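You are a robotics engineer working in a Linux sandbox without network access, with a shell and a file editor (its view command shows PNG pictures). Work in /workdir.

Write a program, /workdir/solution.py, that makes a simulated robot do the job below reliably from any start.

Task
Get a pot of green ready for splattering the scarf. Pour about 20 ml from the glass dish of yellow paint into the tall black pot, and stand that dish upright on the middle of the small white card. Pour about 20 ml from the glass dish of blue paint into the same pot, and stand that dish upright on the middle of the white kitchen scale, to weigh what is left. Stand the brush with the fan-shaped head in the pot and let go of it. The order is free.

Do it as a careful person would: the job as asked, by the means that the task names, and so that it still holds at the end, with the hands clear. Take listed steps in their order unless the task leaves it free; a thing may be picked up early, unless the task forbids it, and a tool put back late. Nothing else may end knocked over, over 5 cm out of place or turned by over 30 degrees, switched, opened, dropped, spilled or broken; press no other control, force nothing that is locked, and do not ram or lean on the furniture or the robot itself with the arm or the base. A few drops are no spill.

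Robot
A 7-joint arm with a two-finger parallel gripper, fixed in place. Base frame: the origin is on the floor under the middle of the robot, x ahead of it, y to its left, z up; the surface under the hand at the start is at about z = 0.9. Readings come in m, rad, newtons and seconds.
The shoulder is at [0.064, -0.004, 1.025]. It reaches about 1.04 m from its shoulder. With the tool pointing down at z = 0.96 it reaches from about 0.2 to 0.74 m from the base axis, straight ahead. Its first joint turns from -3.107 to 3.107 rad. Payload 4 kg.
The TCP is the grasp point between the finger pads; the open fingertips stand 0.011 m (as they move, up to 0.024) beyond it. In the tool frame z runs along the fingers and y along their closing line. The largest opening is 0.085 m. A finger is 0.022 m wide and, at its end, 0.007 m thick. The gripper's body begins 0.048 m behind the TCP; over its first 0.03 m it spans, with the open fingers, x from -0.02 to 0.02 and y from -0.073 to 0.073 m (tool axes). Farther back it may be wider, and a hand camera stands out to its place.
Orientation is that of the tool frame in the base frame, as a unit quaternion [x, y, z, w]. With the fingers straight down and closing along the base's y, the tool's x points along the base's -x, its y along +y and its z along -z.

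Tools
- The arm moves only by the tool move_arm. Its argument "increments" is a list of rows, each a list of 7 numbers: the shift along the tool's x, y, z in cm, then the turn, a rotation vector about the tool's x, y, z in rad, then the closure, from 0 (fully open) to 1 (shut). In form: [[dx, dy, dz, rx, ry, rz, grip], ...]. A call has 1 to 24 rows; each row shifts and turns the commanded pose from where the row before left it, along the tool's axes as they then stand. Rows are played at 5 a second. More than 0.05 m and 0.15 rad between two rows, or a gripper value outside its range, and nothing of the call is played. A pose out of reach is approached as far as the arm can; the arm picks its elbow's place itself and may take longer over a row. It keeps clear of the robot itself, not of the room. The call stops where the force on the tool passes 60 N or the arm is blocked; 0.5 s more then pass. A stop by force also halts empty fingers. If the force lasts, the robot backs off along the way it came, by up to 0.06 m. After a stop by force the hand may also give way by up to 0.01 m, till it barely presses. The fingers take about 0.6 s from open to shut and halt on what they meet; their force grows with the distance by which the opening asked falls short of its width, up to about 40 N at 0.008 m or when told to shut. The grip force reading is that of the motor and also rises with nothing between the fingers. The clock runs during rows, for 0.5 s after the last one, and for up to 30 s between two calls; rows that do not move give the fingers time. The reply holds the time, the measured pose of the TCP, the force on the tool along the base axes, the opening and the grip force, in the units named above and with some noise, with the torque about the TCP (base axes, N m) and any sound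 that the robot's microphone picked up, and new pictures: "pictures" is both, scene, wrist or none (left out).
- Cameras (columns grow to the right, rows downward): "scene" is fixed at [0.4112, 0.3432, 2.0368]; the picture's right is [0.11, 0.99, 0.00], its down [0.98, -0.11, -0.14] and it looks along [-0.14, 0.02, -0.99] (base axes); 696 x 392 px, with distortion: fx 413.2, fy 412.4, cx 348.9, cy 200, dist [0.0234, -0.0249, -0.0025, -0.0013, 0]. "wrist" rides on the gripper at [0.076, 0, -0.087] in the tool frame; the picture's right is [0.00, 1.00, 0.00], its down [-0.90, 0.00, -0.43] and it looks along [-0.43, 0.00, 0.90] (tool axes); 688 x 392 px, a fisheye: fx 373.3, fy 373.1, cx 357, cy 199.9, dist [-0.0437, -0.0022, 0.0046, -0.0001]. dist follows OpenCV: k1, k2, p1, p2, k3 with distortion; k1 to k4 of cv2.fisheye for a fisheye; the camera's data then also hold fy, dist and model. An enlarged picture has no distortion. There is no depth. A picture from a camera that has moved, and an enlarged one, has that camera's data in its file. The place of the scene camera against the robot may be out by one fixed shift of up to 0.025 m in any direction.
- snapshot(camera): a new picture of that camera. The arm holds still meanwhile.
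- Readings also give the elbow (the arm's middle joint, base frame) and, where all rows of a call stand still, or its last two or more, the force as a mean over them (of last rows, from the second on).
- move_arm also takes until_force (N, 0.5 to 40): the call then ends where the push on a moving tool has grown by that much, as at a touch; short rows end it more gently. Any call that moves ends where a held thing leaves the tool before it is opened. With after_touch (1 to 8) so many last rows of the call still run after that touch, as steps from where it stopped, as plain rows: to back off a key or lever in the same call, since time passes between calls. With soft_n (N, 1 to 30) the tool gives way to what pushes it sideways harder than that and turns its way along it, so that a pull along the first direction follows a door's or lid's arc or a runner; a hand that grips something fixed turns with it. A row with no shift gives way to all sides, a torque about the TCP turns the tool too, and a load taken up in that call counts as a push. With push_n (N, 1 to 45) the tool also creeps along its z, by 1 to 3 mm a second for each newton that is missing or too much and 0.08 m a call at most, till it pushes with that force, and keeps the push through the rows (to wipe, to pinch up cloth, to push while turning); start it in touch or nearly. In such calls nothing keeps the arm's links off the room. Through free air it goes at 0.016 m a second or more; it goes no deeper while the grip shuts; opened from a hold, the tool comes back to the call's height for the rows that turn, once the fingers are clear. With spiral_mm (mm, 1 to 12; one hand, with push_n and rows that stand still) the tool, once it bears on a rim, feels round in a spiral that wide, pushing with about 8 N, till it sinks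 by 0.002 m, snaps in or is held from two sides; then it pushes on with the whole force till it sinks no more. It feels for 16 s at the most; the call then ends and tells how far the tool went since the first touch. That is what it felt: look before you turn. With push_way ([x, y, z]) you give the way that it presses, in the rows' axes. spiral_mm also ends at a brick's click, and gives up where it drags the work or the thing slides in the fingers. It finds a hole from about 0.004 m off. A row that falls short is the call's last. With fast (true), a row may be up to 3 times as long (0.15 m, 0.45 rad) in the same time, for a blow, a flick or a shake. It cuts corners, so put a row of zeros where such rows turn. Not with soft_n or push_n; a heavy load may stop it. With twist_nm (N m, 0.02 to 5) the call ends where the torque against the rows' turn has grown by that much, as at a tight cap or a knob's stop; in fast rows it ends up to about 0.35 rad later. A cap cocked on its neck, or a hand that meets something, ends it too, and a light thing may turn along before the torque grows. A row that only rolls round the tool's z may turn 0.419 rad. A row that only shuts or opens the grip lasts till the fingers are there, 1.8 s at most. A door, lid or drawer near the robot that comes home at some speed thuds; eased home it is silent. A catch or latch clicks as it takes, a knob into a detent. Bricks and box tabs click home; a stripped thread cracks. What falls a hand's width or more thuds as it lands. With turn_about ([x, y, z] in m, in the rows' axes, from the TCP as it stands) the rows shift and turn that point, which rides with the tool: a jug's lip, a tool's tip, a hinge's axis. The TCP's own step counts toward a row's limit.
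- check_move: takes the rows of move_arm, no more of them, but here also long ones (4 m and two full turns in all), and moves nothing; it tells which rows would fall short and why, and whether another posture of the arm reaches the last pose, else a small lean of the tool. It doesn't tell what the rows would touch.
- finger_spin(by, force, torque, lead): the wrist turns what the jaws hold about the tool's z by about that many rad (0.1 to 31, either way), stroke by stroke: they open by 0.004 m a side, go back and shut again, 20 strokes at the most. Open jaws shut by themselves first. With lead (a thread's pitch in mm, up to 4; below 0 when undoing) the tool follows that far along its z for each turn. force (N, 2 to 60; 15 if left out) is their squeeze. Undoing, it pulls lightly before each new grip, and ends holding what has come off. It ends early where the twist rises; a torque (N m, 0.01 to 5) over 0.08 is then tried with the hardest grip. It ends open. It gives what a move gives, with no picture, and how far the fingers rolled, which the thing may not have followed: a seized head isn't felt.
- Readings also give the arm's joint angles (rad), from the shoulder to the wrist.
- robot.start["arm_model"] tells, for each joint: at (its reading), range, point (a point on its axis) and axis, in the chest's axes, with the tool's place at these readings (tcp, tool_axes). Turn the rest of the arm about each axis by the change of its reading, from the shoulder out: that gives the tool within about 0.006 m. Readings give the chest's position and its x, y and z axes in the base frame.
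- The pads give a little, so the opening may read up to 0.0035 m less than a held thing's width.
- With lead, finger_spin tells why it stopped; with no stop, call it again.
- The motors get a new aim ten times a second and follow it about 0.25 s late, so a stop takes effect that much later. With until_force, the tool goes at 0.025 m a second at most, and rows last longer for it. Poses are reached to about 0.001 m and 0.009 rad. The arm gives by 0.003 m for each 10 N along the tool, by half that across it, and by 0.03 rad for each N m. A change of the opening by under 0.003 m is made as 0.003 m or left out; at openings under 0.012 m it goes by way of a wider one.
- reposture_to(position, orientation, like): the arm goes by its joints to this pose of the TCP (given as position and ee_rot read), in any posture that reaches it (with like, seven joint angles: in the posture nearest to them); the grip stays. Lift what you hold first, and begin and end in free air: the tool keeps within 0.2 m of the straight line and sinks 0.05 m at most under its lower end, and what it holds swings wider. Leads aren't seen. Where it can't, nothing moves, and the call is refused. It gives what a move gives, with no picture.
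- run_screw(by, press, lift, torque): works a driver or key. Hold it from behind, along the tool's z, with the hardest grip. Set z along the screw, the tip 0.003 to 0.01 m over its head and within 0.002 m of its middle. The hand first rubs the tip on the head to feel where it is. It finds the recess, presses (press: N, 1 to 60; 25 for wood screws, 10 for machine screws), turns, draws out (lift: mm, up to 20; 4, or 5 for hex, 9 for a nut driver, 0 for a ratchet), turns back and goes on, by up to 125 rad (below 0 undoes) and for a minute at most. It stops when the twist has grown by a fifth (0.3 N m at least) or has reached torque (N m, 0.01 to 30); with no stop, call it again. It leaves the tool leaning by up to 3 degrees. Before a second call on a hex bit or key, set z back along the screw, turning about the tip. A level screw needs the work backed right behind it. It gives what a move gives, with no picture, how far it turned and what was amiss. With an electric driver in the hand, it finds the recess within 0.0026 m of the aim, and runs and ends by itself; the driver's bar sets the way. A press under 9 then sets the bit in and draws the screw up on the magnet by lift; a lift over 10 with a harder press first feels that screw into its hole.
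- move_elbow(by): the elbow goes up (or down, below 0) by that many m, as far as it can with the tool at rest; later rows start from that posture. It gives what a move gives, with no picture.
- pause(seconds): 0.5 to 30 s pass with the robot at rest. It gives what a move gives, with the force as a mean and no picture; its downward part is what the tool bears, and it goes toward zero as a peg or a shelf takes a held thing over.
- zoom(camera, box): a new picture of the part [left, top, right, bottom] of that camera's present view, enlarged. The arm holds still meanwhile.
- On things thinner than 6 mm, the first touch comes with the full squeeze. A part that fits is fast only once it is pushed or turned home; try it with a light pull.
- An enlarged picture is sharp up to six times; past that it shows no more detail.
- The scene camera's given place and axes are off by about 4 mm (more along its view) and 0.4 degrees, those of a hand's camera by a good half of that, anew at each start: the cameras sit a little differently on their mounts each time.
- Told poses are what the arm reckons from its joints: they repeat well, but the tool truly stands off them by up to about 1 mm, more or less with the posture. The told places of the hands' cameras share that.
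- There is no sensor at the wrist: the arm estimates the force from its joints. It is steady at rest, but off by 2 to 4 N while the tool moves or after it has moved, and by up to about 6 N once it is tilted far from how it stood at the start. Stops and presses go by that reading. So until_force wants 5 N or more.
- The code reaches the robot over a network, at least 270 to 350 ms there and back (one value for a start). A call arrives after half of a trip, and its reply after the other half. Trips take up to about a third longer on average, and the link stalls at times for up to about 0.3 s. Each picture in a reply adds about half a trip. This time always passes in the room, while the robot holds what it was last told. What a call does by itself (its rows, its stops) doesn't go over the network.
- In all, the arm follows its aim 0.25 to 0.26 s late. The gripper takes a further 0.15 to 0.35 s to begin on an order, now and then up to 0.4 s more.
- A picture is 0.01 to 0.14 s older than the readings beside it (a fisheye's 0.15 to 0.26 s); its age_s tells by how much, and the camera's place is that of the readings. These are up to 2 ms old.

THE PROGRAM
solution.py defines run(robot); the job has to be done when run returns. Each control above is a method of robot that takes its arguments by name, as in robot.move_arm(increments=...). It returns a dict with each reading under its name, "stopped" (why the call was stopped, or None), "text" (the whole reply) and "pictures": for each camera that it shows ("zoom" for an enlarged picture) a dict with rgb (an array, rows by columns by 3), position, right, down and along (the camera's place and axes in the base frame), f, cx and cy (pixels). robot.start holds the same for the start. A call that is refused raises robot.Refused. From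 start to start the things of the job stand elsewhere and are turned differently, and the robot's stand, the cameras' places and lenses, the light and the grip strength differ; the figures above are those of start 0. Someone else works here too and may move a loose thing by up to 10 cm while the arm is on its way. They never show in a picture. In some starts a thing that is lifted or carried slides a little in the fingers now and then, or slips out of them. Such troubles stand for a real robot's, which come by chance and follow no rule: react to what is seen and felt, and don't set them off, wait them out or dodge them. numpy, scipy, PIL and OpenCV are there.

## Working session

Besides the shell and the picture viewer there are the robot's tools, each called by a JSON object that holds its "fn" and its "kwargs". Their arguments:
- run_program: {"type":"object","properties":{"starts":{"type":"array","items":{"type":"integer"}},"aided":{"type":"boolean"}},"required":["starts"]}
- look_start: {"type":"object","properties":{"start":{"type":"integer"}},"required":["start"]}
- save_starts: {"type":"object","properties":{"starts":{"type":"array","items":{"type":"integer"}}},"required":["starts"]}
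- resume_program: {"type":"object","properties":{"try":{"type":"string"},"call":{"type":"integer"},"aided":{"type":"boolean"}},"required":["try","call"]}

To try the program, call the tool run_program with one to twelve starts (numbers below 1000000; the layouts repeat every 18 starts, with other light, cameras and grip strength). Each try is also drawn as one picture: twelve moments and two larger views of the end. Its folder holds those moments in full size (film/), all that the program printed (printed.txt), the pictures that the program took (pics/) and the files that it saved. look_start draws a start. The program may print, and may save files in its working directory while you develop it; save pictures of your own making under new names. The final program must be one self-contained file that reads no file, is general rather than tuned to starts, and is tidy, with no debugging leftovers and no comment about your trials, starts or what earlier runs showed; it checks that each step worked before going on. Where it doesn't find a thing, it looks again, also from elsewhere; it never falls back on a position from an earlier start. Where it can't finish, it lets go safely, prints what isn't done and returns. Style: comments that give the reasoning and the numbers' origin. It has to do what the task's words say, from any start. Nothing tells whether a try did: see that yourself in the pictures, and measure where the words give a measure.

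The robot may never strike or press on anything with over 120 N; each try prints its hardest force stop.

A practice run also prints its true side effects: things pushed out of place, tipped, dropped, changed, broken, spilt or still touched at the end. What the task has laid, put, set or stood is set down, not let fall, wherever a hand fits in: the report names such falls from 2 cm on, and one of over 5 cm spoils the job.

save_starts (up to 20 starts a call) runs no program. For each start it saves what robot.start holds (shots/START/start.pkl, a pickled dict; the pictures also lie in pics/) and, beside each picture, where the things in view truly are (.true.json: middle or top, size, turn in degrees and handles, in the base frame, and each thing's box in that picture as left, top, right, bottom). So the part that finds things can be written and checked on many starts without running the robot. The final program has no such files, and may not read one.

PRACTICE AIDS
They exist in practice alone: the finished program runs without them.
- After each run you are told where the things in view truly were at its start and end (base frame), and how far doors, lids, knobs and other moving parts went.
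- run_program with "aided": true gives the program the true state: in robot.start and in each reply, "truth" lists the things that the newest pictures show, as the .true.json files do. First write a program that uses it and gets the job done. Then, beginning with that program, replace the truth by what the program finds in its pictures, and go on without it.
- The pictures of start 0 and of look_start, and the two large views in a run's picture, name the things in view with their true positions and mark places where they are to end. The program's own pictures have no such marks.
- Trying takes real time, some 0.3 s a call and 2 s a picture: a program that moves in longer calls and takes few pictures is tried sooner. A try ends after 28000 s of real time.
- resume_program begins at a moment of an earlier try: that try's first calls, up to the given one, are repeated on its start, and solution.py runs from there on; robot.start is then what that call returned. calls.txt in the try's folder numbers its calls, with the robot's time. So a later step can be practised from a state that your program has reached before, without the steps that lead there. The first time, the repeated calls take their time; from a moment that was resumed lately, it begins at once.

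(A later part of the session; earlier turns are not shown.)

View /workdir/m_wrist0.png

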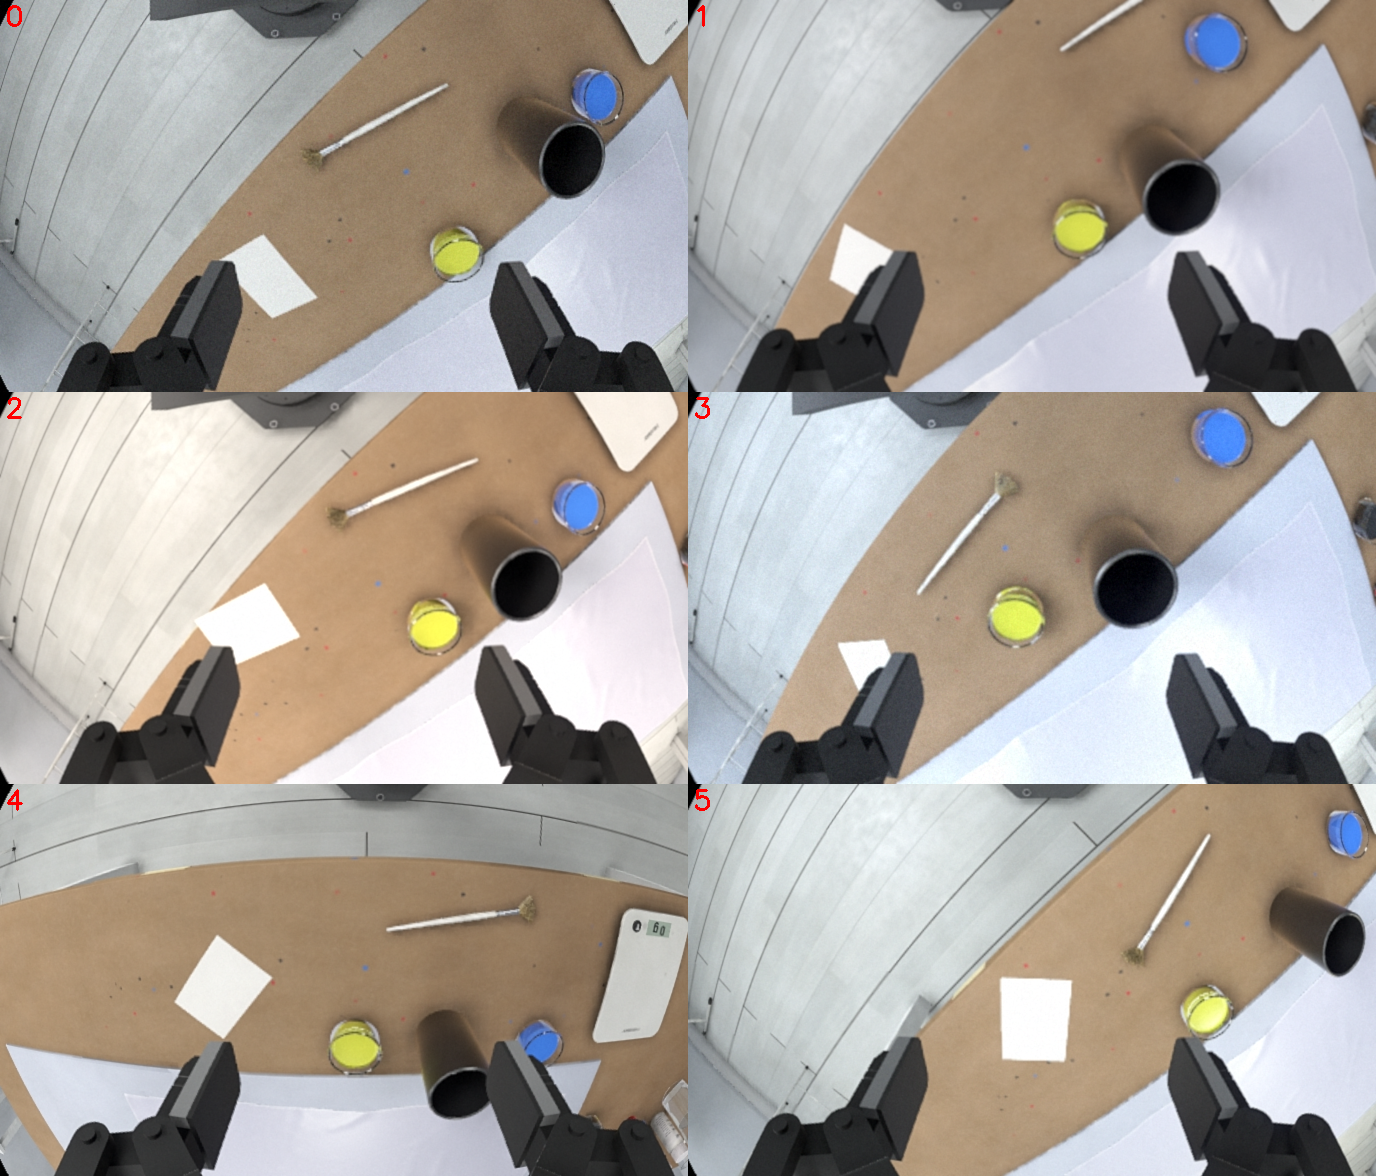

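```bash
mkdir -p /workdir/dev && cd /workdir/dev && cat > lib0.py <<'EOF'
import numpy as np, cv2, pickle, time
from scipy.spatial.transform import Rotation as Rot

def unit(v):
    v=np.asarray(v,float); return v/np.linalg.norm(v)

def tool_axes(yaw, lean=0.0):
    """camera side (tool x) towards yaw; lean>0: fingers point towards the camera side"""
    x=np.array([np.cos(yaw),np.sin(yaw),0.]); z=np.array([0,0,-1.]); y=np.cross(z,x)
    return np.column_stack([x,y,z])@Rot.from_rotvec([0,lean,0]).as_matrix()

class Arm:
    def __init__(s,robot):
        s.r=robot; s.last=robot.start; s.grip=0.0; s.truth={}; s.note(robot.start); s.log=[]
    def note(s,rep):
        s.last=rep
        for t in rep.get('truth') or []:
            s.truth[t['name']]=t
        return rep
    @property
    def p(s): return np.array(s.last['position'])
    @property
    def R(s): return Rot.from_quat(s.last['ee_rot']).as_matrix()
    def play(s,poses,**kw):
        p,R=s.p,s.R; rows=[]
        for q,Q in poses:
            rows.append([*(R.T@(q-p)*100),*Rot.from_matrix(R.T@Q).as_rotvec(),s.grip]); p,R=q,Q
        for i in range(0,len(rows),24):
            rep=s.note(s.r.move_arm(increments=[[float(v) for v in r] for r in rows[i:i+24]],pictures='none',**kw))
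            if rep['stopped']:
                print('stopped',rep['stopped']); break
        return rep
    def go(s,p,R=None,v=0.2,w=0.6,pivot=(0,0,0),**kw):
        R0=s.R; R=R0 if R is None else R; pv=np.array(pivot,float)
        a=s.p+R0@pv; b=np.asarray(p,float)
        rv=Rot.from_matrix(R0.T@R).as_rotvec()
        n=int(np.ceil(max(np.linalg.norm(b-a)/v,np.linalg.norm(rv)/w,0.3)*5*np.pi/2))
        poses=[]
        for k in range(1,n+1):
            u=(1-np.cos(np.pi*k/n))/2; Q=R0@Rot.from_rotvec(rv*u).as_matrix()
            poses.append((a+(b-a)*u-Q@pv,Q))
        return s.play(poses,**kw)
    def hand(s,g):
        s.grip=g
        return s.note(s.r.move_arm(increments=[[0,0,0,0,0,0,g]]*2,pictures='none'))
    def snap(s,cam,tag,box=None):
        rep=s.r.snapshot(camera=cam) if box is None else s.r.zoom(camera=cam,box=[int(b) for b in box])
        for t in rep.get('truth') or []: s.truth[t['name']]=t
        pic=list(rep['pictures'].values())[0]
        s.log.append(dict(tag=tag,pic=pic,p=s.p,R=s.R,truth=rep.get('truth'),opening=s.last['opening'],clock=rep.get('clock')))
        return pic
    def say(s,tag):
        l=s.last; print(tag,l['clock'],l['position'],l['ee_rot'],'F',l['ft_force'],'op',l['opening'],l['gripper_force'],'q',l['joint angles'])
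    def save(s): pickle.dump(s.log,open('log.pkl','wb'))

def project(pic,P):
    P=np.atleast_2d(P)-pic['position']
    x,y,z=P@pic['right'],P@pic['down'],P@pic['along']
    a,b=x/z,y/z; r2=a*a+b*b; d=pic.get('dist')
    if d is not None and pic.get('model')=='fisheye':
        r=np.hypot(x,y)+1e-12; t=np.arctan2(r,z); td=t*(1+d[0]*t**2+d[1]*t**4+d[2]*t**6+d[3]*t**8)
        a,b=x/r*td,y/r*td
    elif d is not None:
        k=1+d[0]*r2+d[1]*r2**2+d[4]*r2**3
        a,b=a*k+2*d[2]*a*b+d[3]*(r2+2*a*a),b*k+d[2]*(r2+2*b*b)+2*d[3]*a*b
    return np.column_stack([pic['cx']+pic['f']*a,pic['cy']+pic.get('fy',pic['f'])*b])
EOF
cat > e1.py <<'EOF'
def box_about(pic,P,w):
    u,v=project(pic,P)[0]; h=w*392/688
    return [max(0,u-w/2),max(0,v-h/2),min(688,u+w/2),min(392,v+h/2)]
def run(robot):
    A=Arm(robot)
    try: body(robot,A)
    finally: A.save()
def body(robot,A):
    print(robot.start['truth'])
    d=np.array(A.truth['yellow paint dish']['centre']); pot=np.array(A.truth['brush pot']['centre']); sc=np.array(A.truth['kitchen scale pan']['top'])
    az=np.arctan2(d[1],d[0]-0.064); L=np.radians(20)
    R=tool_axes(az,L)
    rep=A.note(robot.reposture_to(position=[d[0],d[1],1.12],orientation=list(Rot.from_matrix(R).as_quat()),like=[-az,0.4,0,1.2,0,1.2,0]))
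    print(rep['text']); A.say('rep')
    pic=A.snap('wrist','high'); A.snap('scene','high')
    A.go([d[0],d[1],0.985],R); A.say('hover')
    pic=A.snap('wrist','hover'); z=A.snap('wrist','hoverz',box_about(pic,d,300))
    print({k:(v if k!='rgb' else v.shape) for k,v in z.items()})
    A.go([d[0],d[1],0.922],R,v=0.08); A.say('down')
    pic=A.snap('wrist','down')
    rep=A.hand(1.0); print(rep['text'])
    pic=A.snap('wrist','grip')
    A.go([d[0],d[1],1.08],R,v=0.1); A.say('up')
    pic=A.snap('wrist','up'); print(A.truth['yellow paint dish'])
    az2=np.arctan2(sc[1],sc[0]-0.064); R2=tool_axes(az2,L)
    def weigh(tag):
        A.go([sc[0],sc[1],1.08],R2,v=0.15)
        A.go([sc[0],sc[1],0.948],R2,v=0.1)
        rep=A.go([sc[0],sc[1],0.936],R2,v=0.01,until_force=5); print(rep['text'])
        A.hand(0.0); A.note(robot.pause(seconds=2))
        pic=A.snap('wrist',tag); s=A.snap('scene',tag)
        A.snap('scene',tag+'z',box_about(s,sc,160))
        print(A.truth['yellow paint dish'])
        A.hand(1.0)
        A.go([sc[0],sc[1],1.08],R2,v=0.1)
    weigh('w0')
    azp=np.arctan2(pot[1],pot[0]-0.064)+np.radians(100)
    lip=np.array([0.0345,0,0.014])
    R3=tool_axes(azp,L); lipT=tool_axes(0,L).T@lip
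    fw=np.array([np.cos(azp),np.sin(azp),0])
    for ang in (30,45,55):
        tgt=np.array([pot[0],pot[1],1.075])-0.008*fw
        A.go(tgt,R3,pivot=lipT,v=0.12,w=0.5); A.say('over')
        A.snap('wrist','over')
        A.go(tgt,tool_axes(azp,L-np.radians(ang)),pivot=lipT,w=0.25); A.say('tilt')
        A.snap('wrist','tilt%d'%ang); 
        A.note(robot.pause(seconds=3)); A.snap('wrist','tiltb%d'%ang); print(A.truth['yellow paint dish'])
        s=A.snap('scene','tilt')
        A.go(tgt,R3,pivot=lipT,w=0.4)
        weigh('w%d'%ang)
EOF
cat lib0.py e1.py > ../solution.py
python3 - <<'EOF'
import numpy as np
from lib0 import *
print(tool_axes(0,0.3))
EOF
```

```text
[[ 0.95533649  0.          0.29552021]
 [ 0.         -1.          0.        ]
 [ 0.29552021  0.         -0.95533649]]
```

{"fn": "run_program", "kwargs": {"starts": [0], "aided": true}}

```text
start 0: the program ran to its end; ended at 169 s after 79 calls; force stops 0; side effects: yellow dish is still touched; picture: runs/002_start0/film.png
truly, at the start (base frame, m): yellow paint dish middle [0.492, 0.355, 0.918], turned -130.0 degrees; brush pot middle [0.321, 0.43, 0.962], turned 74.0 degrees; blank gift card middle [0.552, 0.095, 0.9], turned -148.0 degrees; blue paint dish middle [0.267, 0.525, 0.918], turned 41.0 degrees; kitchen scale pan top [0.091, 0.614, 0.918], turned -45.0 degrees; fan brush middle [0.325, 0.242, 0.904], turned -59.0 degrees
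truly, at the end (base frame, m): yellow paint dish middle [0.092, 0.617, 1.073], turned -81.0 degrees; brush pot middle [0.321, 0.43, 0.962], turned 74.0 degrees; blank gift card middle [0.552, 0.095, 0.9], turned -148.0 degrees; blue paint dish middle [0.267, 0.525, 0.918], turned 41.0 degrees; kitchen scale pan top [0.091, 0.614, 0.918], turned -45.0 degrees; fan brush middle [0.325, 0.242, 0.904], turned -59.0 degrees; kitchen scale middle [0.078, 0.601, 0.909], turned -45.0 degrees; kitchen scale tare button middle [0.056, 0.501, 0.919], slid to -0.0 (shut 0.0, open 0.002); black paint dish middle [0.309, 0.84, 0.918], turned 75.0 degrees; bottle cap middle [0.217, 0.961, 0.988], turned -57.0 degrees; paint bottle middle [0.217, 0.961, 0.947], turned -57.0 degrees; water glass middle [0.084, 1.011, 0.98], turned -45.0 degrees; bottle cap middle [0.2, 1.019, 0.988], turned -25.0 degrees; paint bottle middle [0.2, 1.019, 0.947], turned -25.0 degrees
truly, parts that move: kitchen scale tare button slides from 0 (shut) to 2 (open) mm: -0 at the start, -0 to -0 on the way, -0 at the end
1.0899] [0.177, 0.96, -0.037, 0.212] F [0.7, 0.7, -1.5] op 0.0669 39.4 q [0.637, 0.693, -1.178, 1.208, 1.028, 1.805, 1.154]
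{'name': 'yellow paint dish', 'centre': [0.362, 0.414, 1.084], 'size': [0.069, 0.069, 0.036], 'yaw': -6.0, 'tilt': 44, 'foot_top_z': [1.043, 1.125]}
stopped stopped in row 8: the force on the tool changed by as much as was asked; the commanded pose now lies on the row's line, as far along as the tool got
clock: 114.0
position: [0.091, 0.6145, 0.9423]
ee_rot: [0.711, 0.681, 0.127, -0.121]
ft_force: [1.3, 0.4, 2.1]
moment: [-0.08, 0.23, -0.11]
opening: 0.0669
gripper_force: 39.2
joint angles: [1.051, 0.733, -0.843, 1.45, 0.752, 0.899, -0.531]
elbow: [0.2051, 0.2372, 1.341]
joints allow a turn about the tool's z of: [3.316, -3.84]
chest position: [0.0001, 0.0, 1.0249]
chest axes: [[1.0, 0.0, 0.0], [0.0, 1.0, 0.0], [0.0, 0.0, 1.0]]
stopped in row 8: the force on the tool changed by as much as was asked; the commanded pose now lies on the row's line, as far along as the tool got
{'name': 'yellow paint dish', 'centre': [0.091, 0.617, 0.936], 'size': [0.069, 0.069, 0.036], 'yaw': -82.0, 'tilt': 0, 'foot_top_z': [0.918, 0.954]}
over 130.0 [0.3609, 0.4149, 1.0611] [0.178, 0.968, 0.031, -0.174] F [-3.2, 1.3, 0.2] op 0.0669 40.0 q [0.276, 0.941, -1.429, 1.011, 0.602, 1.742, 1.398]
tilt 138.2 [0.357, 0.4165, 1.0953] [0.172, 0.937, -0.055, 0.298] F [0.7, 0.7, 0.0] op 0.0669 39.6 q [0.778, 0.654, -1.025, 1.253, 1.089, 1.817, 1.103]
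{'name': 'yellow paint dish', 'centre': [0.36, 0.415, 1.089], 'size': [0.069, 0.069, 0.036], 'yaw': -2.0, 'tilt': 55, 'foot_top_z': [1.046, 1.133]}
stopped stopped in row 8: the force on the tool changed by as much as was asked; the commanded pose now lies on the row's line, as far along as the tool got
clock: 157.8
position: [0.0908, 0.6145, 0.9426]
ee_rot: [0.711, 0.681, 0.127, -0.12]
ft_force: [1.1, 0.2, 2.9]
moment: [-0.28, 0.12, -0.07]
opening: 0.0669
gripper_force: 39.6
joint angles: [1.093, 0.702, -0.752, 1.45, 0.668, 0.866, -0.475]
elbow: [0.1902, 0.2349, 1.3488]
joints allow a turn about the tool's z of: [3.316, -3.84]
chest position: [0.0001, 0.0, 1.0249]
chest axes: [[1.0, 0.0, 0.0], [0.0, 1.0, 0.0], [0.0, 0.0, 1.0]]
stopped in row 8: the force on the tool changed by as much as was asked; the commanded pose now lies on the row's line, as far along as the tool got
{'name': 'yellow paint dish', 'centre': [0.091, 0.615, 0.936], 'size': [0.069, 0.069, 0.036], 'yaw': -81.0, 'tilt': 0, 'foot_top_z': [0.918, 0.954]}
```

```bash
cd /workdir; ls runs/002_start0 runs/002_start0/pics | head -80; cut -c1-260 runs/002_start0/printed.txt | head -70
```

```text
runs/002_start0:
calls.txt
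film
film.png
log.pkl
pics
printed.txt
solution.py

runs/002_start0/pics:
000_scene.json
000_scene.png
000_wrist.json
000_wrist.png
003_wrist.json
003_wrist.png
004_scene.json
004_scene.png
006_wrist.json
006_wrist.png
007_zoom.json
007_zoom.png
010_wrist.json
010_wrist.png
012_wrist.json
012_wrist.png
015_wrist.json
015_wrist.png
024_wrist.json
024_wrist.png
025_scene.json
025_scene.png
026_zoom.json
026_zoom.png
032_wrist.json
032_wrist.png
034_wrist.json
034_wrist.png
037_wrist.json
037_wrist.png
038_scene.json
038_scene.png
047_wrist.json
047_wrist.png
048_scene.json
048_scene.png
049_zoom.json
049_zoom.png
055_wrist.json
055_wrist.png
059_wrist.json
059_wrist.png
062_wrist.json
062_wrist.png
063_scene.json
063_scene.png
072_wrist.json
072_wrist.png
073_scene.json
073_scene.png
074_zoom.json
074_zoom.png
079_wrist.json
079_wrist.png
083_wrist.json
083_wrist.png
085_wrist.json
085_wrist.png
086_scene.json
086_scene.png
095_wrist.json
095_wrist.png
096_scene.json
096_scene.png
097_zoom.json
097_zoom.png
[{'name': 'yellow paint dish', 'centre': [0.492, 0.355, 0.918], 'size': [0.069, 0.069, 0.036], 'yaw': -130.0, 'tilt': 0, 'foot_top_z': [0.9, 0.936]}, {'name': 'brush pot', 'centre': [0.321, 0.43, 0.962], 'size': [0.08, 0.08, 0.125], 'yaw': 74.0, 'tilt': 0, 'fo
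clock: 8.6
position: [0.4917, 0.355, 1.1198]
ee_rot: [0.926, 0.335, 0.164, -0.059]
ft_force: [0.6, 1.4, 2.3]
moment: [-0.36, 0.16, -0.12]
opening: 0.0851
gripper_force: 0.1
joint angles: [0.175, 0.452, -0.853, 1.253, 0.435, 1.243, -0.293]
elbow: [0.2381, 0.0241, 1.4049]
chest position: [0.0001, 0.0, 1.0249]
chest axes: [[1.0, 0.0, 0.0], [0.0, 1.0, 0.0], [0.0, 0.0, 1.0]]
rep 8.6 [0.4917, 0.355, 1.1198] [0.926, 0.335, 0.164, -0.059] F [0.6, 1.4, 2.3] op 0.0851 0.1 q [0.175, 0.452, -0.853, 1.253, 0.435, 1.243, -0.293]
hover 11.5 [0.4923, 0.356, 0.9846] [0.927, 0.332, 0.164, -0.059] F [0.3, -0.1, 4.7] op 0.0851 0.0 q [0.187, 0.536, -0.78, 1.578, 0.552, 0.871, -0.438]
{'position': array([0.5234, 0.381 , 1.0928]), 'right': array([ 0.6339, -0.7735, -0.0019]), 'down': array([-0.7699, -0.631 ,  0.0956]), 'along': array([-0.0751, -0.0591, -0.9955]), 'f': 758.6, 'cx': 341.1, 'cy': 227.8, 'age_s': 0.181, 'rgb': (688, 688, 3)}
down 14.6 [0.4912, 0.3537, 0.9221] [0.926, 0.335, 0.163, -0.06] F [-1.2, 1.4, 2.5] op 0.0851 0.1 q [0.23, 0.595, -0.696, 1.689, 0.632, 0.702, -0.511]
clock: 17.1
position: [0.4915, 0.3539, 0.9232]
ee_rot: [0.926, 0.335, 0.163, -0.06]
ft_force: [-1.2, 1.3, 4.3]
mean force: [-1.36, 1.26, 3.41]
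moment: [-0.39, -0.13, -0.2]
opening: 0.0672
gripper_force: 39.2
joint angles: [0.229, 0.593, -0.698, 1.688, 0.63, 0.703, -0.508]
elbow: [0.2869, 0.046, 1.376]
joints allow a turn about the tool's z of: [4.014, -4.014]
chest position: [0.0001, 0.0, 1.0249]
chest axes: [[1.0, 0.0, 0.0], [0.0, 1.0, 0.0], [0.0, 0.0, 1.0]]
up 20.9 [0.4914, 0.3555, 1.0801] [0.927, 0.335, 0.161, -0.057] F [0.8, 0.9, -2.5] op 0.0672 39.3 q [0.175, 0.466, -0.833, 1.356, 0.454, 1.138, -0.325]
{'name': 'yellow paint dish', 'centre': [0.493, 0.356, 1.075], 'size': [0.069, 0.069, 0.036], 'yaw': -130.0, 'tilt': 0, 'foot_top_z': [1.056, 1.093]}
stopped stopped in row 9: the force on the tool changed by as much as was asked; the commanded pose now lies on the row's line, as far along as the tool got
clock: 33.5
position: [0.0907, 0.6149, 0.9411]
ee_rot: [0.712, 0.68, 0.125, -0.121]
ft_force: [2.9, 1.8, 3.6]
moment: [-0.58, 0.32, 0.02]
opening: 0.0672
gripper_force: 40.3
joint angles: [1.038, 0.749, -0.874, 1.445, 0.778, 0.915, -0.55]
elbow: [0.2098, 0.2401, 1.336]
joints allow a turn about the tool's z of: [3.316, -3.84]
chest position: [0.0001, 0.0, 1.0249]
chest axes: [[1.0, 0.0, 0.0], [0.0, 1.0, 0.0], [0.0, 0.0, 1.0]]
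stopped in row 9: the force on the tool changed by as much as was asked; the commanded pose now lies on the row's line, as far along as the tool got
{'name': 'yellow paint dish', 'centre': [0.091, 0.616, 0.936], 'size': [0.069, 0.069, 0.036], 'yaw': -82.0, 'tilt': 0, 'foot_top_z': [0.918, 0.954]}
over 49.5 [0.3594, 0.4137, 1.0618] [0.183, 0.968, 0.03, -0.17] F [0.0, 2.7, -1.5] op 0.0672 39.5 q [0.269, 0.949, -1.466, 1.025, 0.63, 1.745, 1.365]
tilt 54.1 [0.3628, 0.4139, 1.0801] [0.178, 0.98, -0.012, 0.084] F [1.4, 1.6, -0.1] op 0.0672 38.8 q [0.473, 0.754, -1.312, 1.141, 0.897, 1.768, 1.243]
{'name': 'yellow paint dish', 'centre': [0.363, 0.414, 1.074], 'size': [0.069, 0.069, 0.036], 'yaw': -9.0, 'tilt': 30, 'foot_top_z': [1.038, 1.109]}
stopped stopped in row 8: the force on the tool changed by as much as was asked; the commanded pose now lies on the row's line, as far along as the tool got
clock: 72.0
position: [0.0911, 0.6143, 0.9418]
ee_rot: [0.712, 0.68, 0.126, -0.12]
ft_force: [0.1, 0.5, 1.6]
moment: [-0.17, -0.02, -0.01]
opening: 0.0669
gripper_force: 40.2
joint angles: [1.042, 0.744, -0.864, 1.447, 0.77, 0.911, -0.545]
elbow: [0.2081, 0.2389, 1.3381]
joints allow a turn about the tool's z of: [3.316, -3.84]
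chest position: [0.0001, 0.0, 1.0249]
chest axes: [[1.0, 0.0, 0.0], [0.0, 1.0, 0.0], [0.0, 0.0, 1.0]]
stopped in row 8: the force on the tool changed by as much as was asked; the commanded pose now lies on the row's line, as far along as the tool got
{'name': 'yellow paint dish', 'centre': [0.092, 0.616, 0.936], 'size': [0.069, 0.069, 0.036], 'yaw': -82.0, 'tilt': 0, 'foot_top_z': [0.918, 0.954]}
over 88.0 [0.3612, 0.4149, 1.0599] [0.178, 0.968, 0.033, -0.172] F [-0.9, 0.7, -1.4] op 0.0669 39.4 q [0.269, 0.949, -1.454, 1.021, 0.623, 1.74, 1.386]
tilt 95.0 [0.3602, 0.4151, 1.0899] [0.177, 0.96, -0.037, 0.212] F [0.7, 0.7, -1.5] op 0.0669 39.4 q [0.637, 0.693, -1.178, 1.208, 1.028, 1.805, 1.154]
{'name': 'yellow paint dish', 'centre': [0.362, 0.414, 1.084], 'size': [0.069, 0.069, 0.036], 'yaw': -6.0, 'tilt': 44, 'foot_top_z': [1.043, 1.125]}
stopped stopped in row 8: the force on the tool changed by as much as was asked; the commanded pose now lies on the row's line, as far along as the tool got
clock: 114.0
position: [0.091, 0.6145, 0.9423]
```

View /workdir/runs/002_start0/film.png

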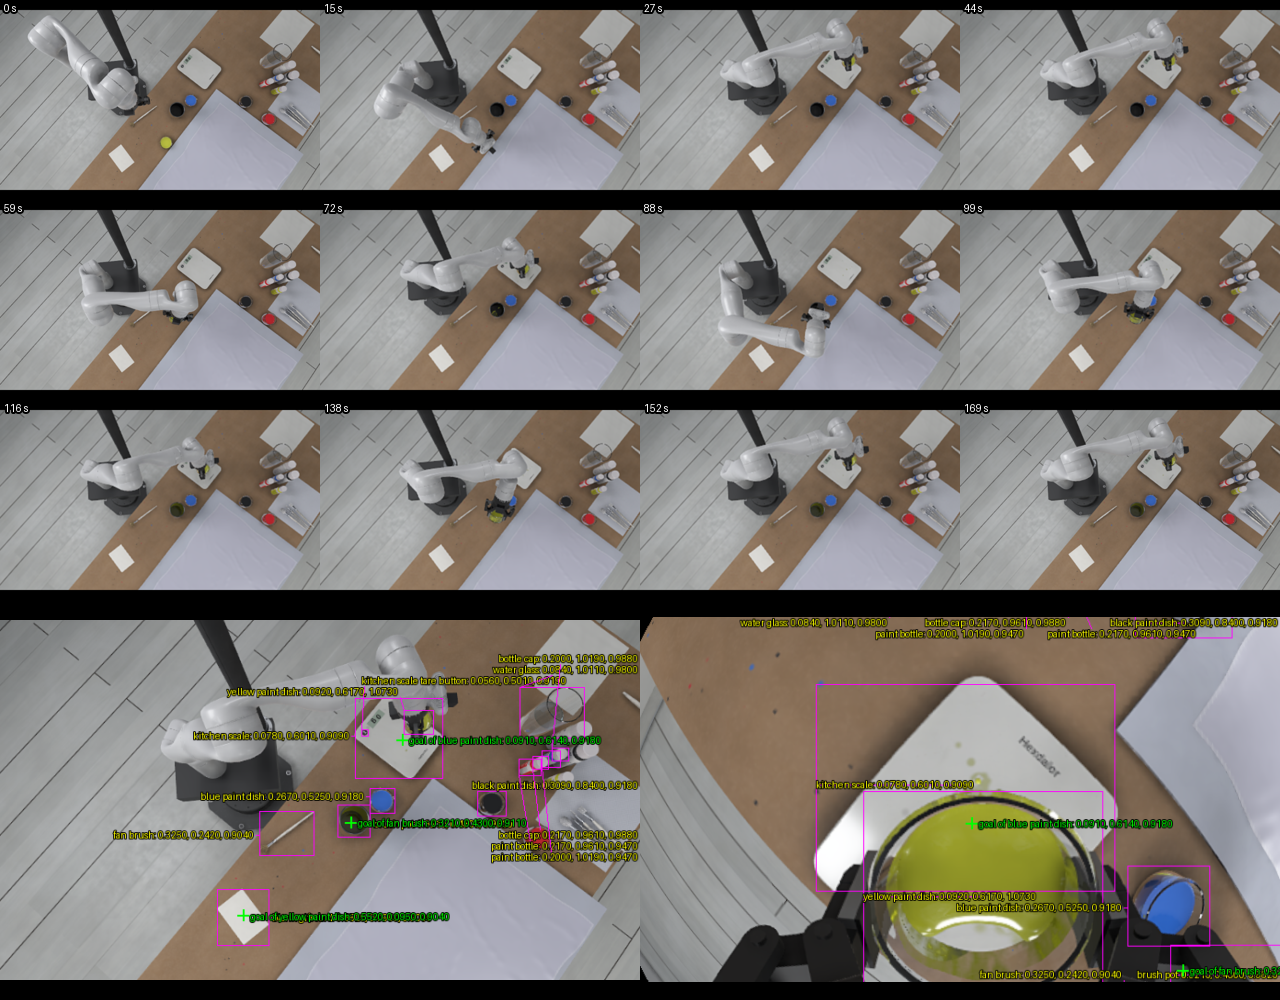

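```bash
cd /workdir/dev; cat > mont.py <<'EOF'
import sys,pickle,cv2,numpy as np
def montage(ims,cols,out,w=688,h=392):
    tiles=[]
    for tag,im in ims:
        s=min(w/im.shape[1],h/im.shape[0]); im=cv2.resize(im,None,fx=s,fy=s,interpolation=cv2.INTER_AREA if s<1 else cv2.INTER_CUBIC)
        t=np.zeros((h,w,3),np.uint8); t[:im.shape[0],:im.shape[1]]=im[:h,:w,::-1]
        cv2.putText(t,str(tag),(4,18),0,0.6,(0,0,255),2); tiles.append(t)
    while len(tiles)%cols: tiles.append(np.zeros_like(tiles[0]))
    cv2.imwrite(out,np.vstack([np.hstack(tiles[i:i+cols]) for i in range(0,len(tiles),cols)]))
if __name__=='__main__':
    log=pickle.load(open(sys.argv[1]+'/log.pkl','rb'))
    if len(sys.argv)==2:
        print([(i,l['tag']) for i,l in enumerate(log)])
    else:
        idx=[int(x) for x in sys.argv[2].split(',')]
        cols,w,h=[int(x) for x in sys.argv[3].split(',')] if len(sys.argv)>3 else (2,688,392)
        montage([(f"{i} {log[i]['tag']}",log[i]['pic']['rgb']) for i in idx],cols,'/workdir/m.png',w,h)
EOF
python3 mont.py ../runs/002_start0; python3 mont.py ../runs/002_start0 0,2,4,6,11,12,18,19; cp ../m.png ../m2.png; python3 mont.py ../runs/002_start0 3,9,16,23,30 3,460,460
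```

```text
[(0, 'high'), (1, 'high'), (2, 'hover'), (3, 'hoverz'), (4, 'down'), (5, 'grip'), (6, 'up'), (7, 'w0'), (8, 'w0'), (9, 'w0z'), (10, 'over'), (11, 'tilt30'), (12, 'tiltb30'), (13, 'tilt'), (14, 'w30'), (15, 'w30'), (16, 'w30z'), (17, 'over'), (18, 'tilt45'), (19, 'tiltb45'), (20, 'tilt'), (21, 'w45'), (22, 'w45'), (23, 'w45z'), (24, 'over'), (25, 'tilt55'), (26, 'tiltb55'), (27, 'tilt'), (28, 'w55'), (29, 'w55'), (30, 'w55z')]
```

View /workdir/m2.png

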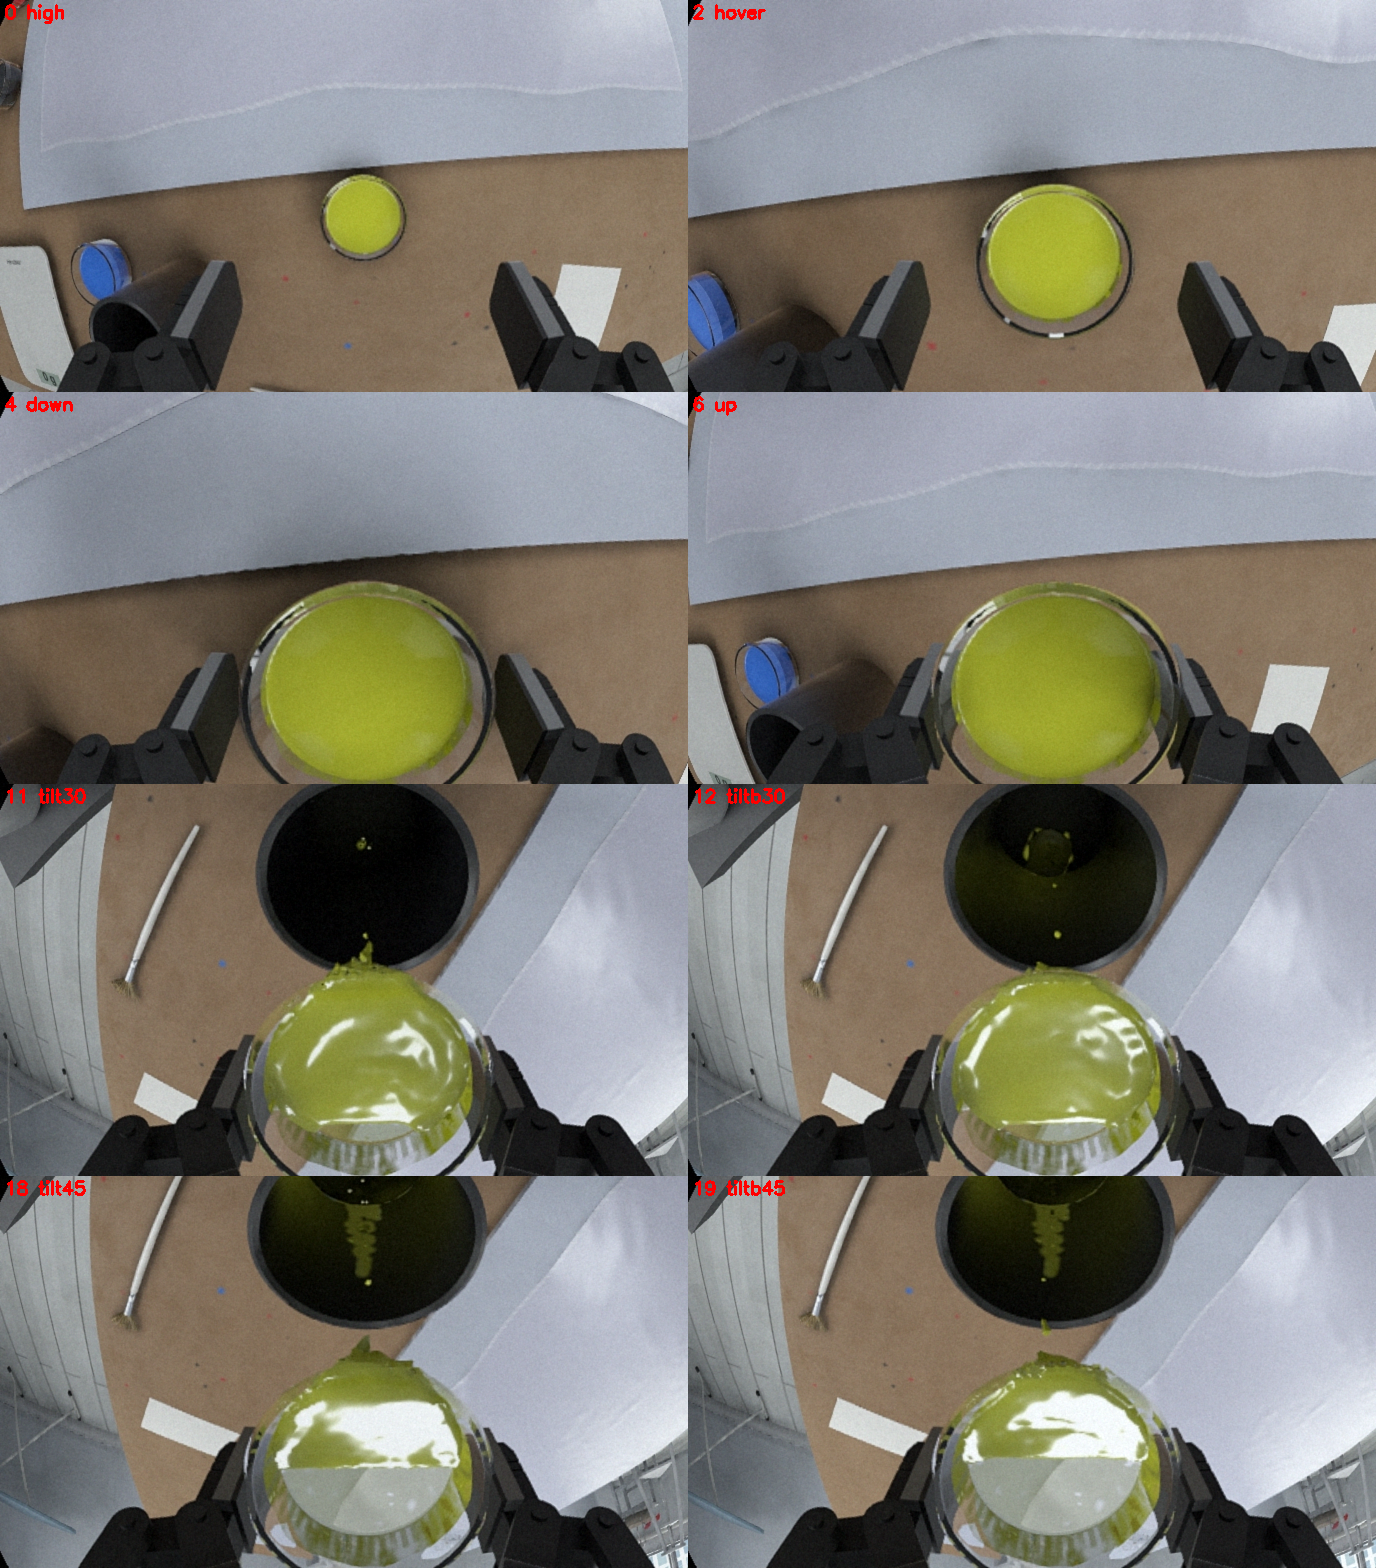

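View /workdir/m.png

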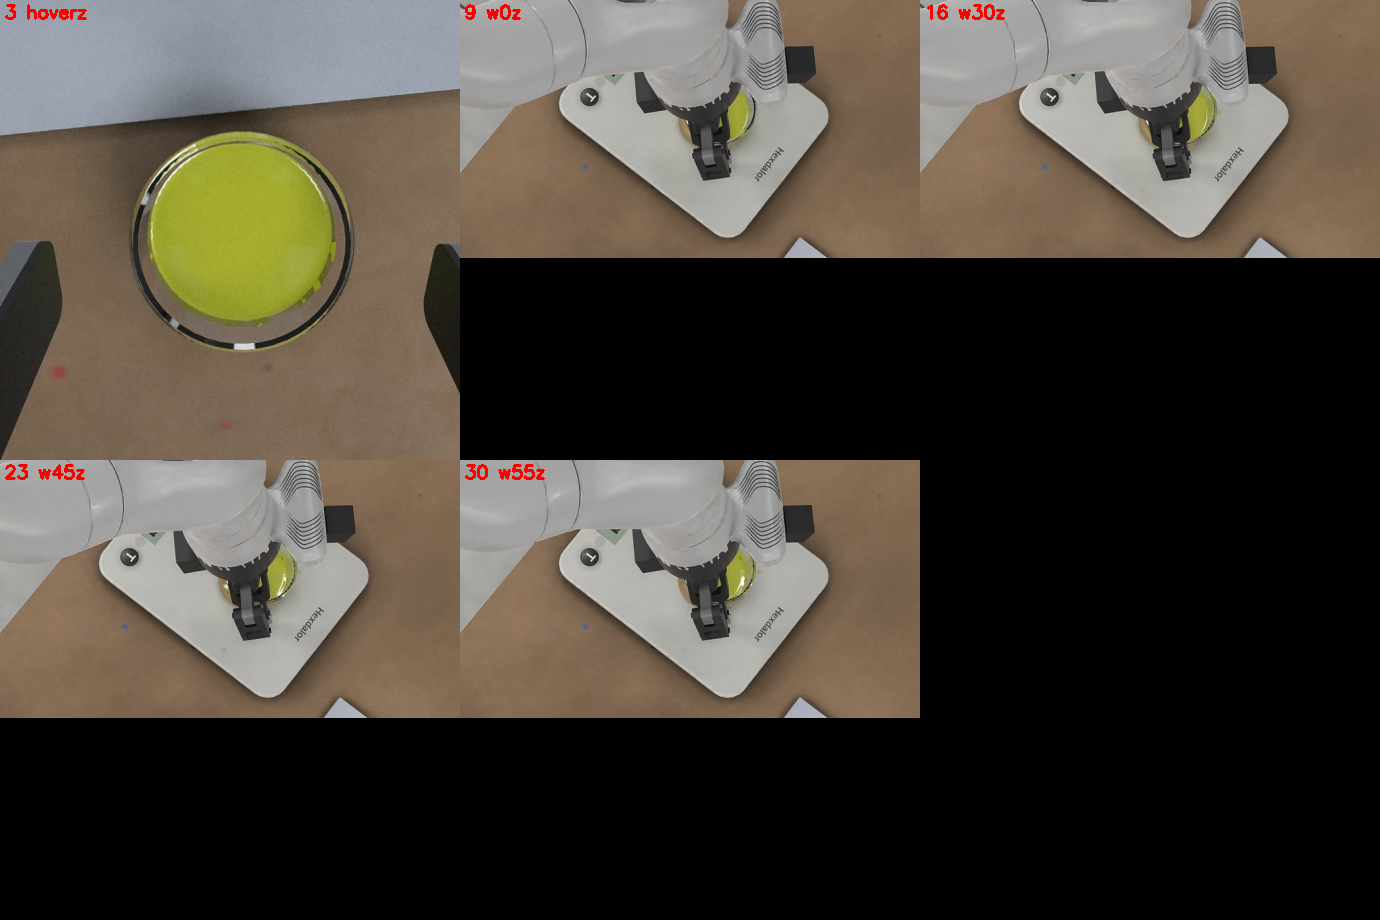

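```bash
cd /workdir/dev; python3 mont.py ../runs/002_start0 7,14,17,21,26,28
```

```text
(no output)
```

View /workdir/m.png

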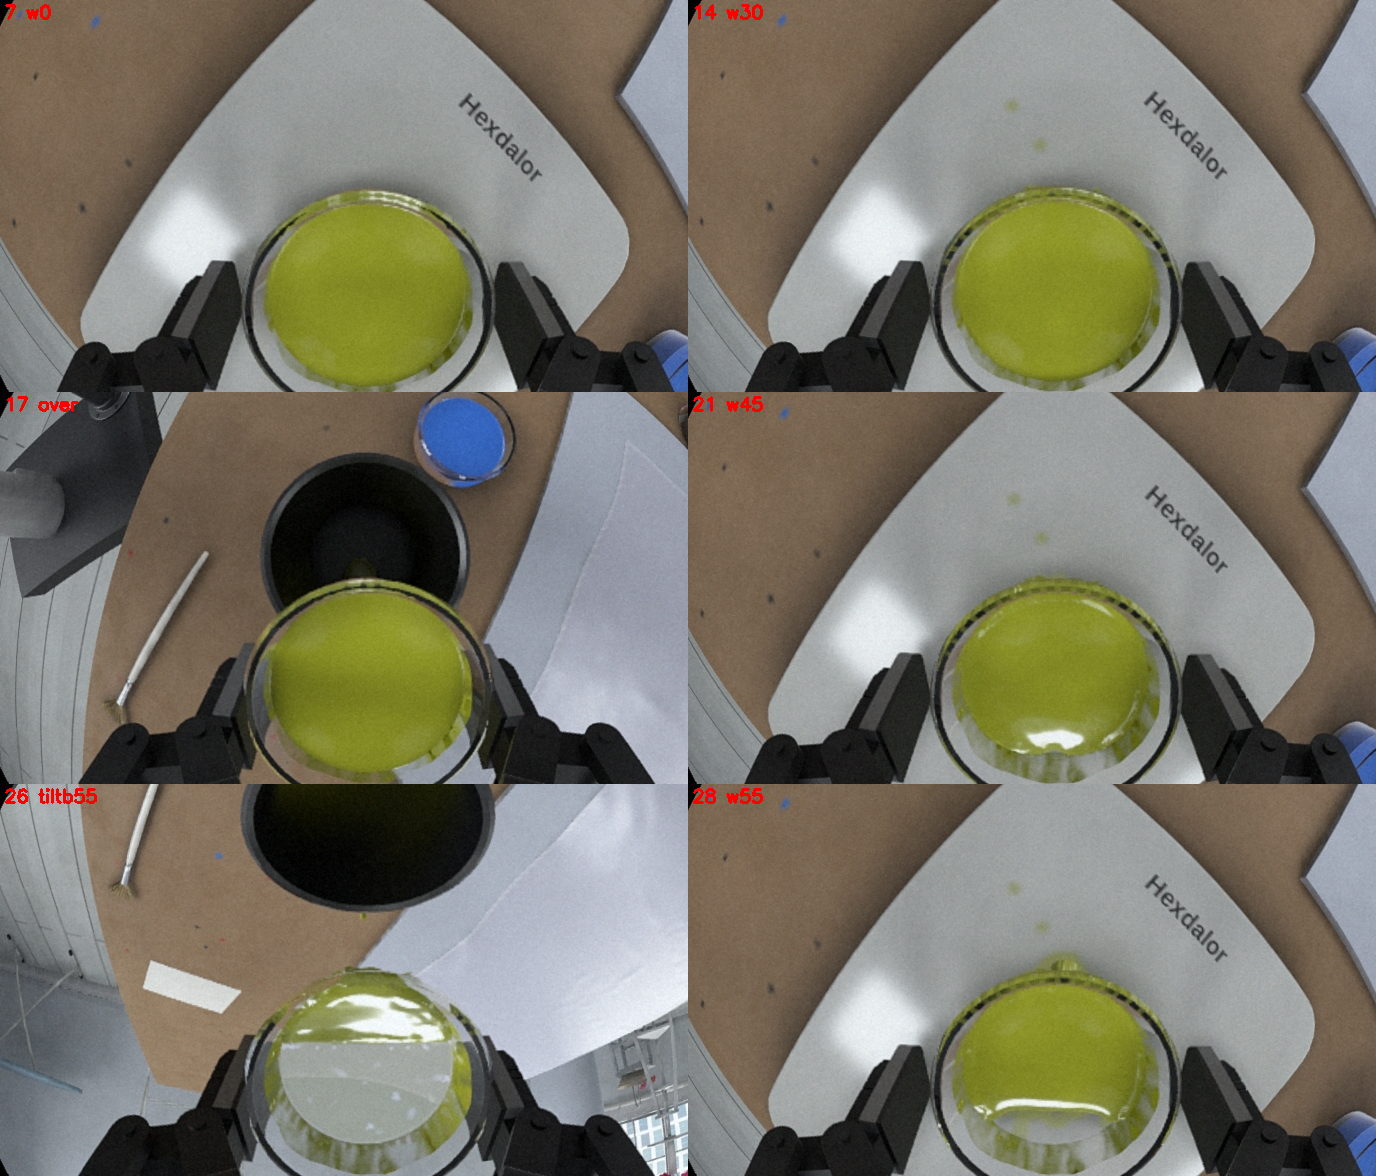

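```bash
cd /workdir/dev; cat > e2.py <<'EOF'
def box_about(pic,P,w):
    u,v=project(pic,P)[0]; h=w
    return [max(0,u-w/2),max(0,v-h/2),min(688,u+w/2),min(392,v+h/2)]
def run(robot):
    A=Arm(robot)
    try: body(robot,A)
    finally: A.save()
def body(robot,A):
    pot=np.array(A.truth['brush pot']['centre']); sc=np.array(A.truth['kitchen scale pan']['top'])
    syaw=np.radians(A.truth['kitchen scale pan']['yaw'])-np.pi/2+2*np.pi
    disp=sc+0.098*np.array([np.cos(syaw),np.sin(syaw),0])
    L=np.radians(20); first=True
    for name,angs in (('yellow paint dish',(28,34,40,46)),('blue paint dish',(31,37,43,50))):
        d=np.array(A.truth[name]['centre'])
        az=np.arctan2(d[1],d[0]-0.064); R=tool_axes(az,L)
        if first:
            A.note(robot.reposture_to(position=[d[0],d[1],1.12],orientation=list(Rot.from_matrix(R).as_quat()),like=[-az,0.4,0,1.2,0,1.2,0]))
            ys=az-np.radians(100); f=np.array([np.cos(ys),np.sin(ys),0])
            q=d+0.075*f
            A.go([q[0],q[1],1.06],tool_axes(ys,np.radians(-50))); A.go([q[0],q[1],0.955],until_force=8); A.say('side')
            pic=A.snap('wrist','side'); A.snap('wrist','sidez',box_about(pic,d,200))
            A.go([q[0],q[1],1.1]); first=False
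        A.go([d[0],d[1],1.12],R)
        pic=A.snap('wrist','high'); d=np.array(A.truth[name]['centre'])
        f=np.array([np.cos(az),np.sin(az),0])
        A.go(np.array([d[0],d[1],0.975])-0.03*f,R)
        pic=A.snap('wrist','hover'); A.snap('wrist','hoverz',box_about(pic,d,220))
        A.go([d[0],d[1],0.975],R)
        A.go([d[0],d[1],0.922],R,v=0.08)
        A.hand(1.0); A.note(robot.pause(seconds=1))
        A.snap('wrist','grip'); A.snap('wrist','gripz',[220,112,500,392])
        A.go([d[0],d[1],1.08],R,v=0.1)
        R2=tool_axes(syaw-np.radians(25),L)
        def weigh(tag):
            az2=np.arctan2(sc[1],sc[0]-0.064)
            A.go([sc[0],sc[1],1.08],tool_axes(az2+1.2,L),v=0.15)
            A.go([sc[0],sc[1],0.948],R2,v=0.1)
            A.go([sc[0],sc[1],0.936],R2,v=0.01,until_force=5); A.say('set')
            A.hand(0.0); A.note(robot.pause(seconds=2))
            pic=A.snap('wrist',tag); A.snap('wrist',tag+'z',[220,112,500,392])
            print(A.truth[name])
            A.hand(1.0)
            A.go([sc[0],sc[1],1.08],R2,v=0.1)
        weigh('w0')
        azp=np.arctan2(pot[1],pot[0]-0.064)+np.radians(100)
        lip=np.array([0.0345,0,0.014])
        R3=tool_axes(azp,L); lipT=tool_axes(0,L).T@lip
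        fw=np.array([np.cos(azp),np.sin(azp),0])
        for ang in angs:
            tgt=np.array([pot[0],pot[1],1.075])+0.006*fw
            A.go(tgt,R3,pivot=lipT,v=0.12,w=0.5)
            A.go(tgt,tool_axes(azp,L-np.radians(ang)),pivot=lipT,w=0.2); A.say('tilt')
            A.note(robot.pause(seconds=5)); A.say('tilt'); A.snap('wrist','tilt%d'%ang); print(A.truth[name])
            A.go(tgt,R3,pivot=lipT,w=0.4)
            A.note(robot.pause(seconds=3)); A.snap('wrist','back%d'%ang,[220,112,500,392])
            weigh('w%d'%ang)
        if name[0]=='y':
            c=np.array(A.truth['blank gift card']['centre']); Rc=tool_axes(np.arctan2(c[1],c[0]-0.064),L)
            A.go([pot[0],pot[1],1.1],tool_axes(azp-1.2,L),v=0.15)
            A.go([c[0],c[1],1.08],Rc,v=0.15); A.go([c[0],c[1],0.93],Rc,v=0.1); A.go([c[0],c[1],0.918],Rc,v=0.01,until_force=5); A.say('card')
            A.hand(0.0); A.go([c[0],c[1],1.12],Rc)
EOF
cat lib0.py e2.py > ../solution.py
```

```text
(no output)
```

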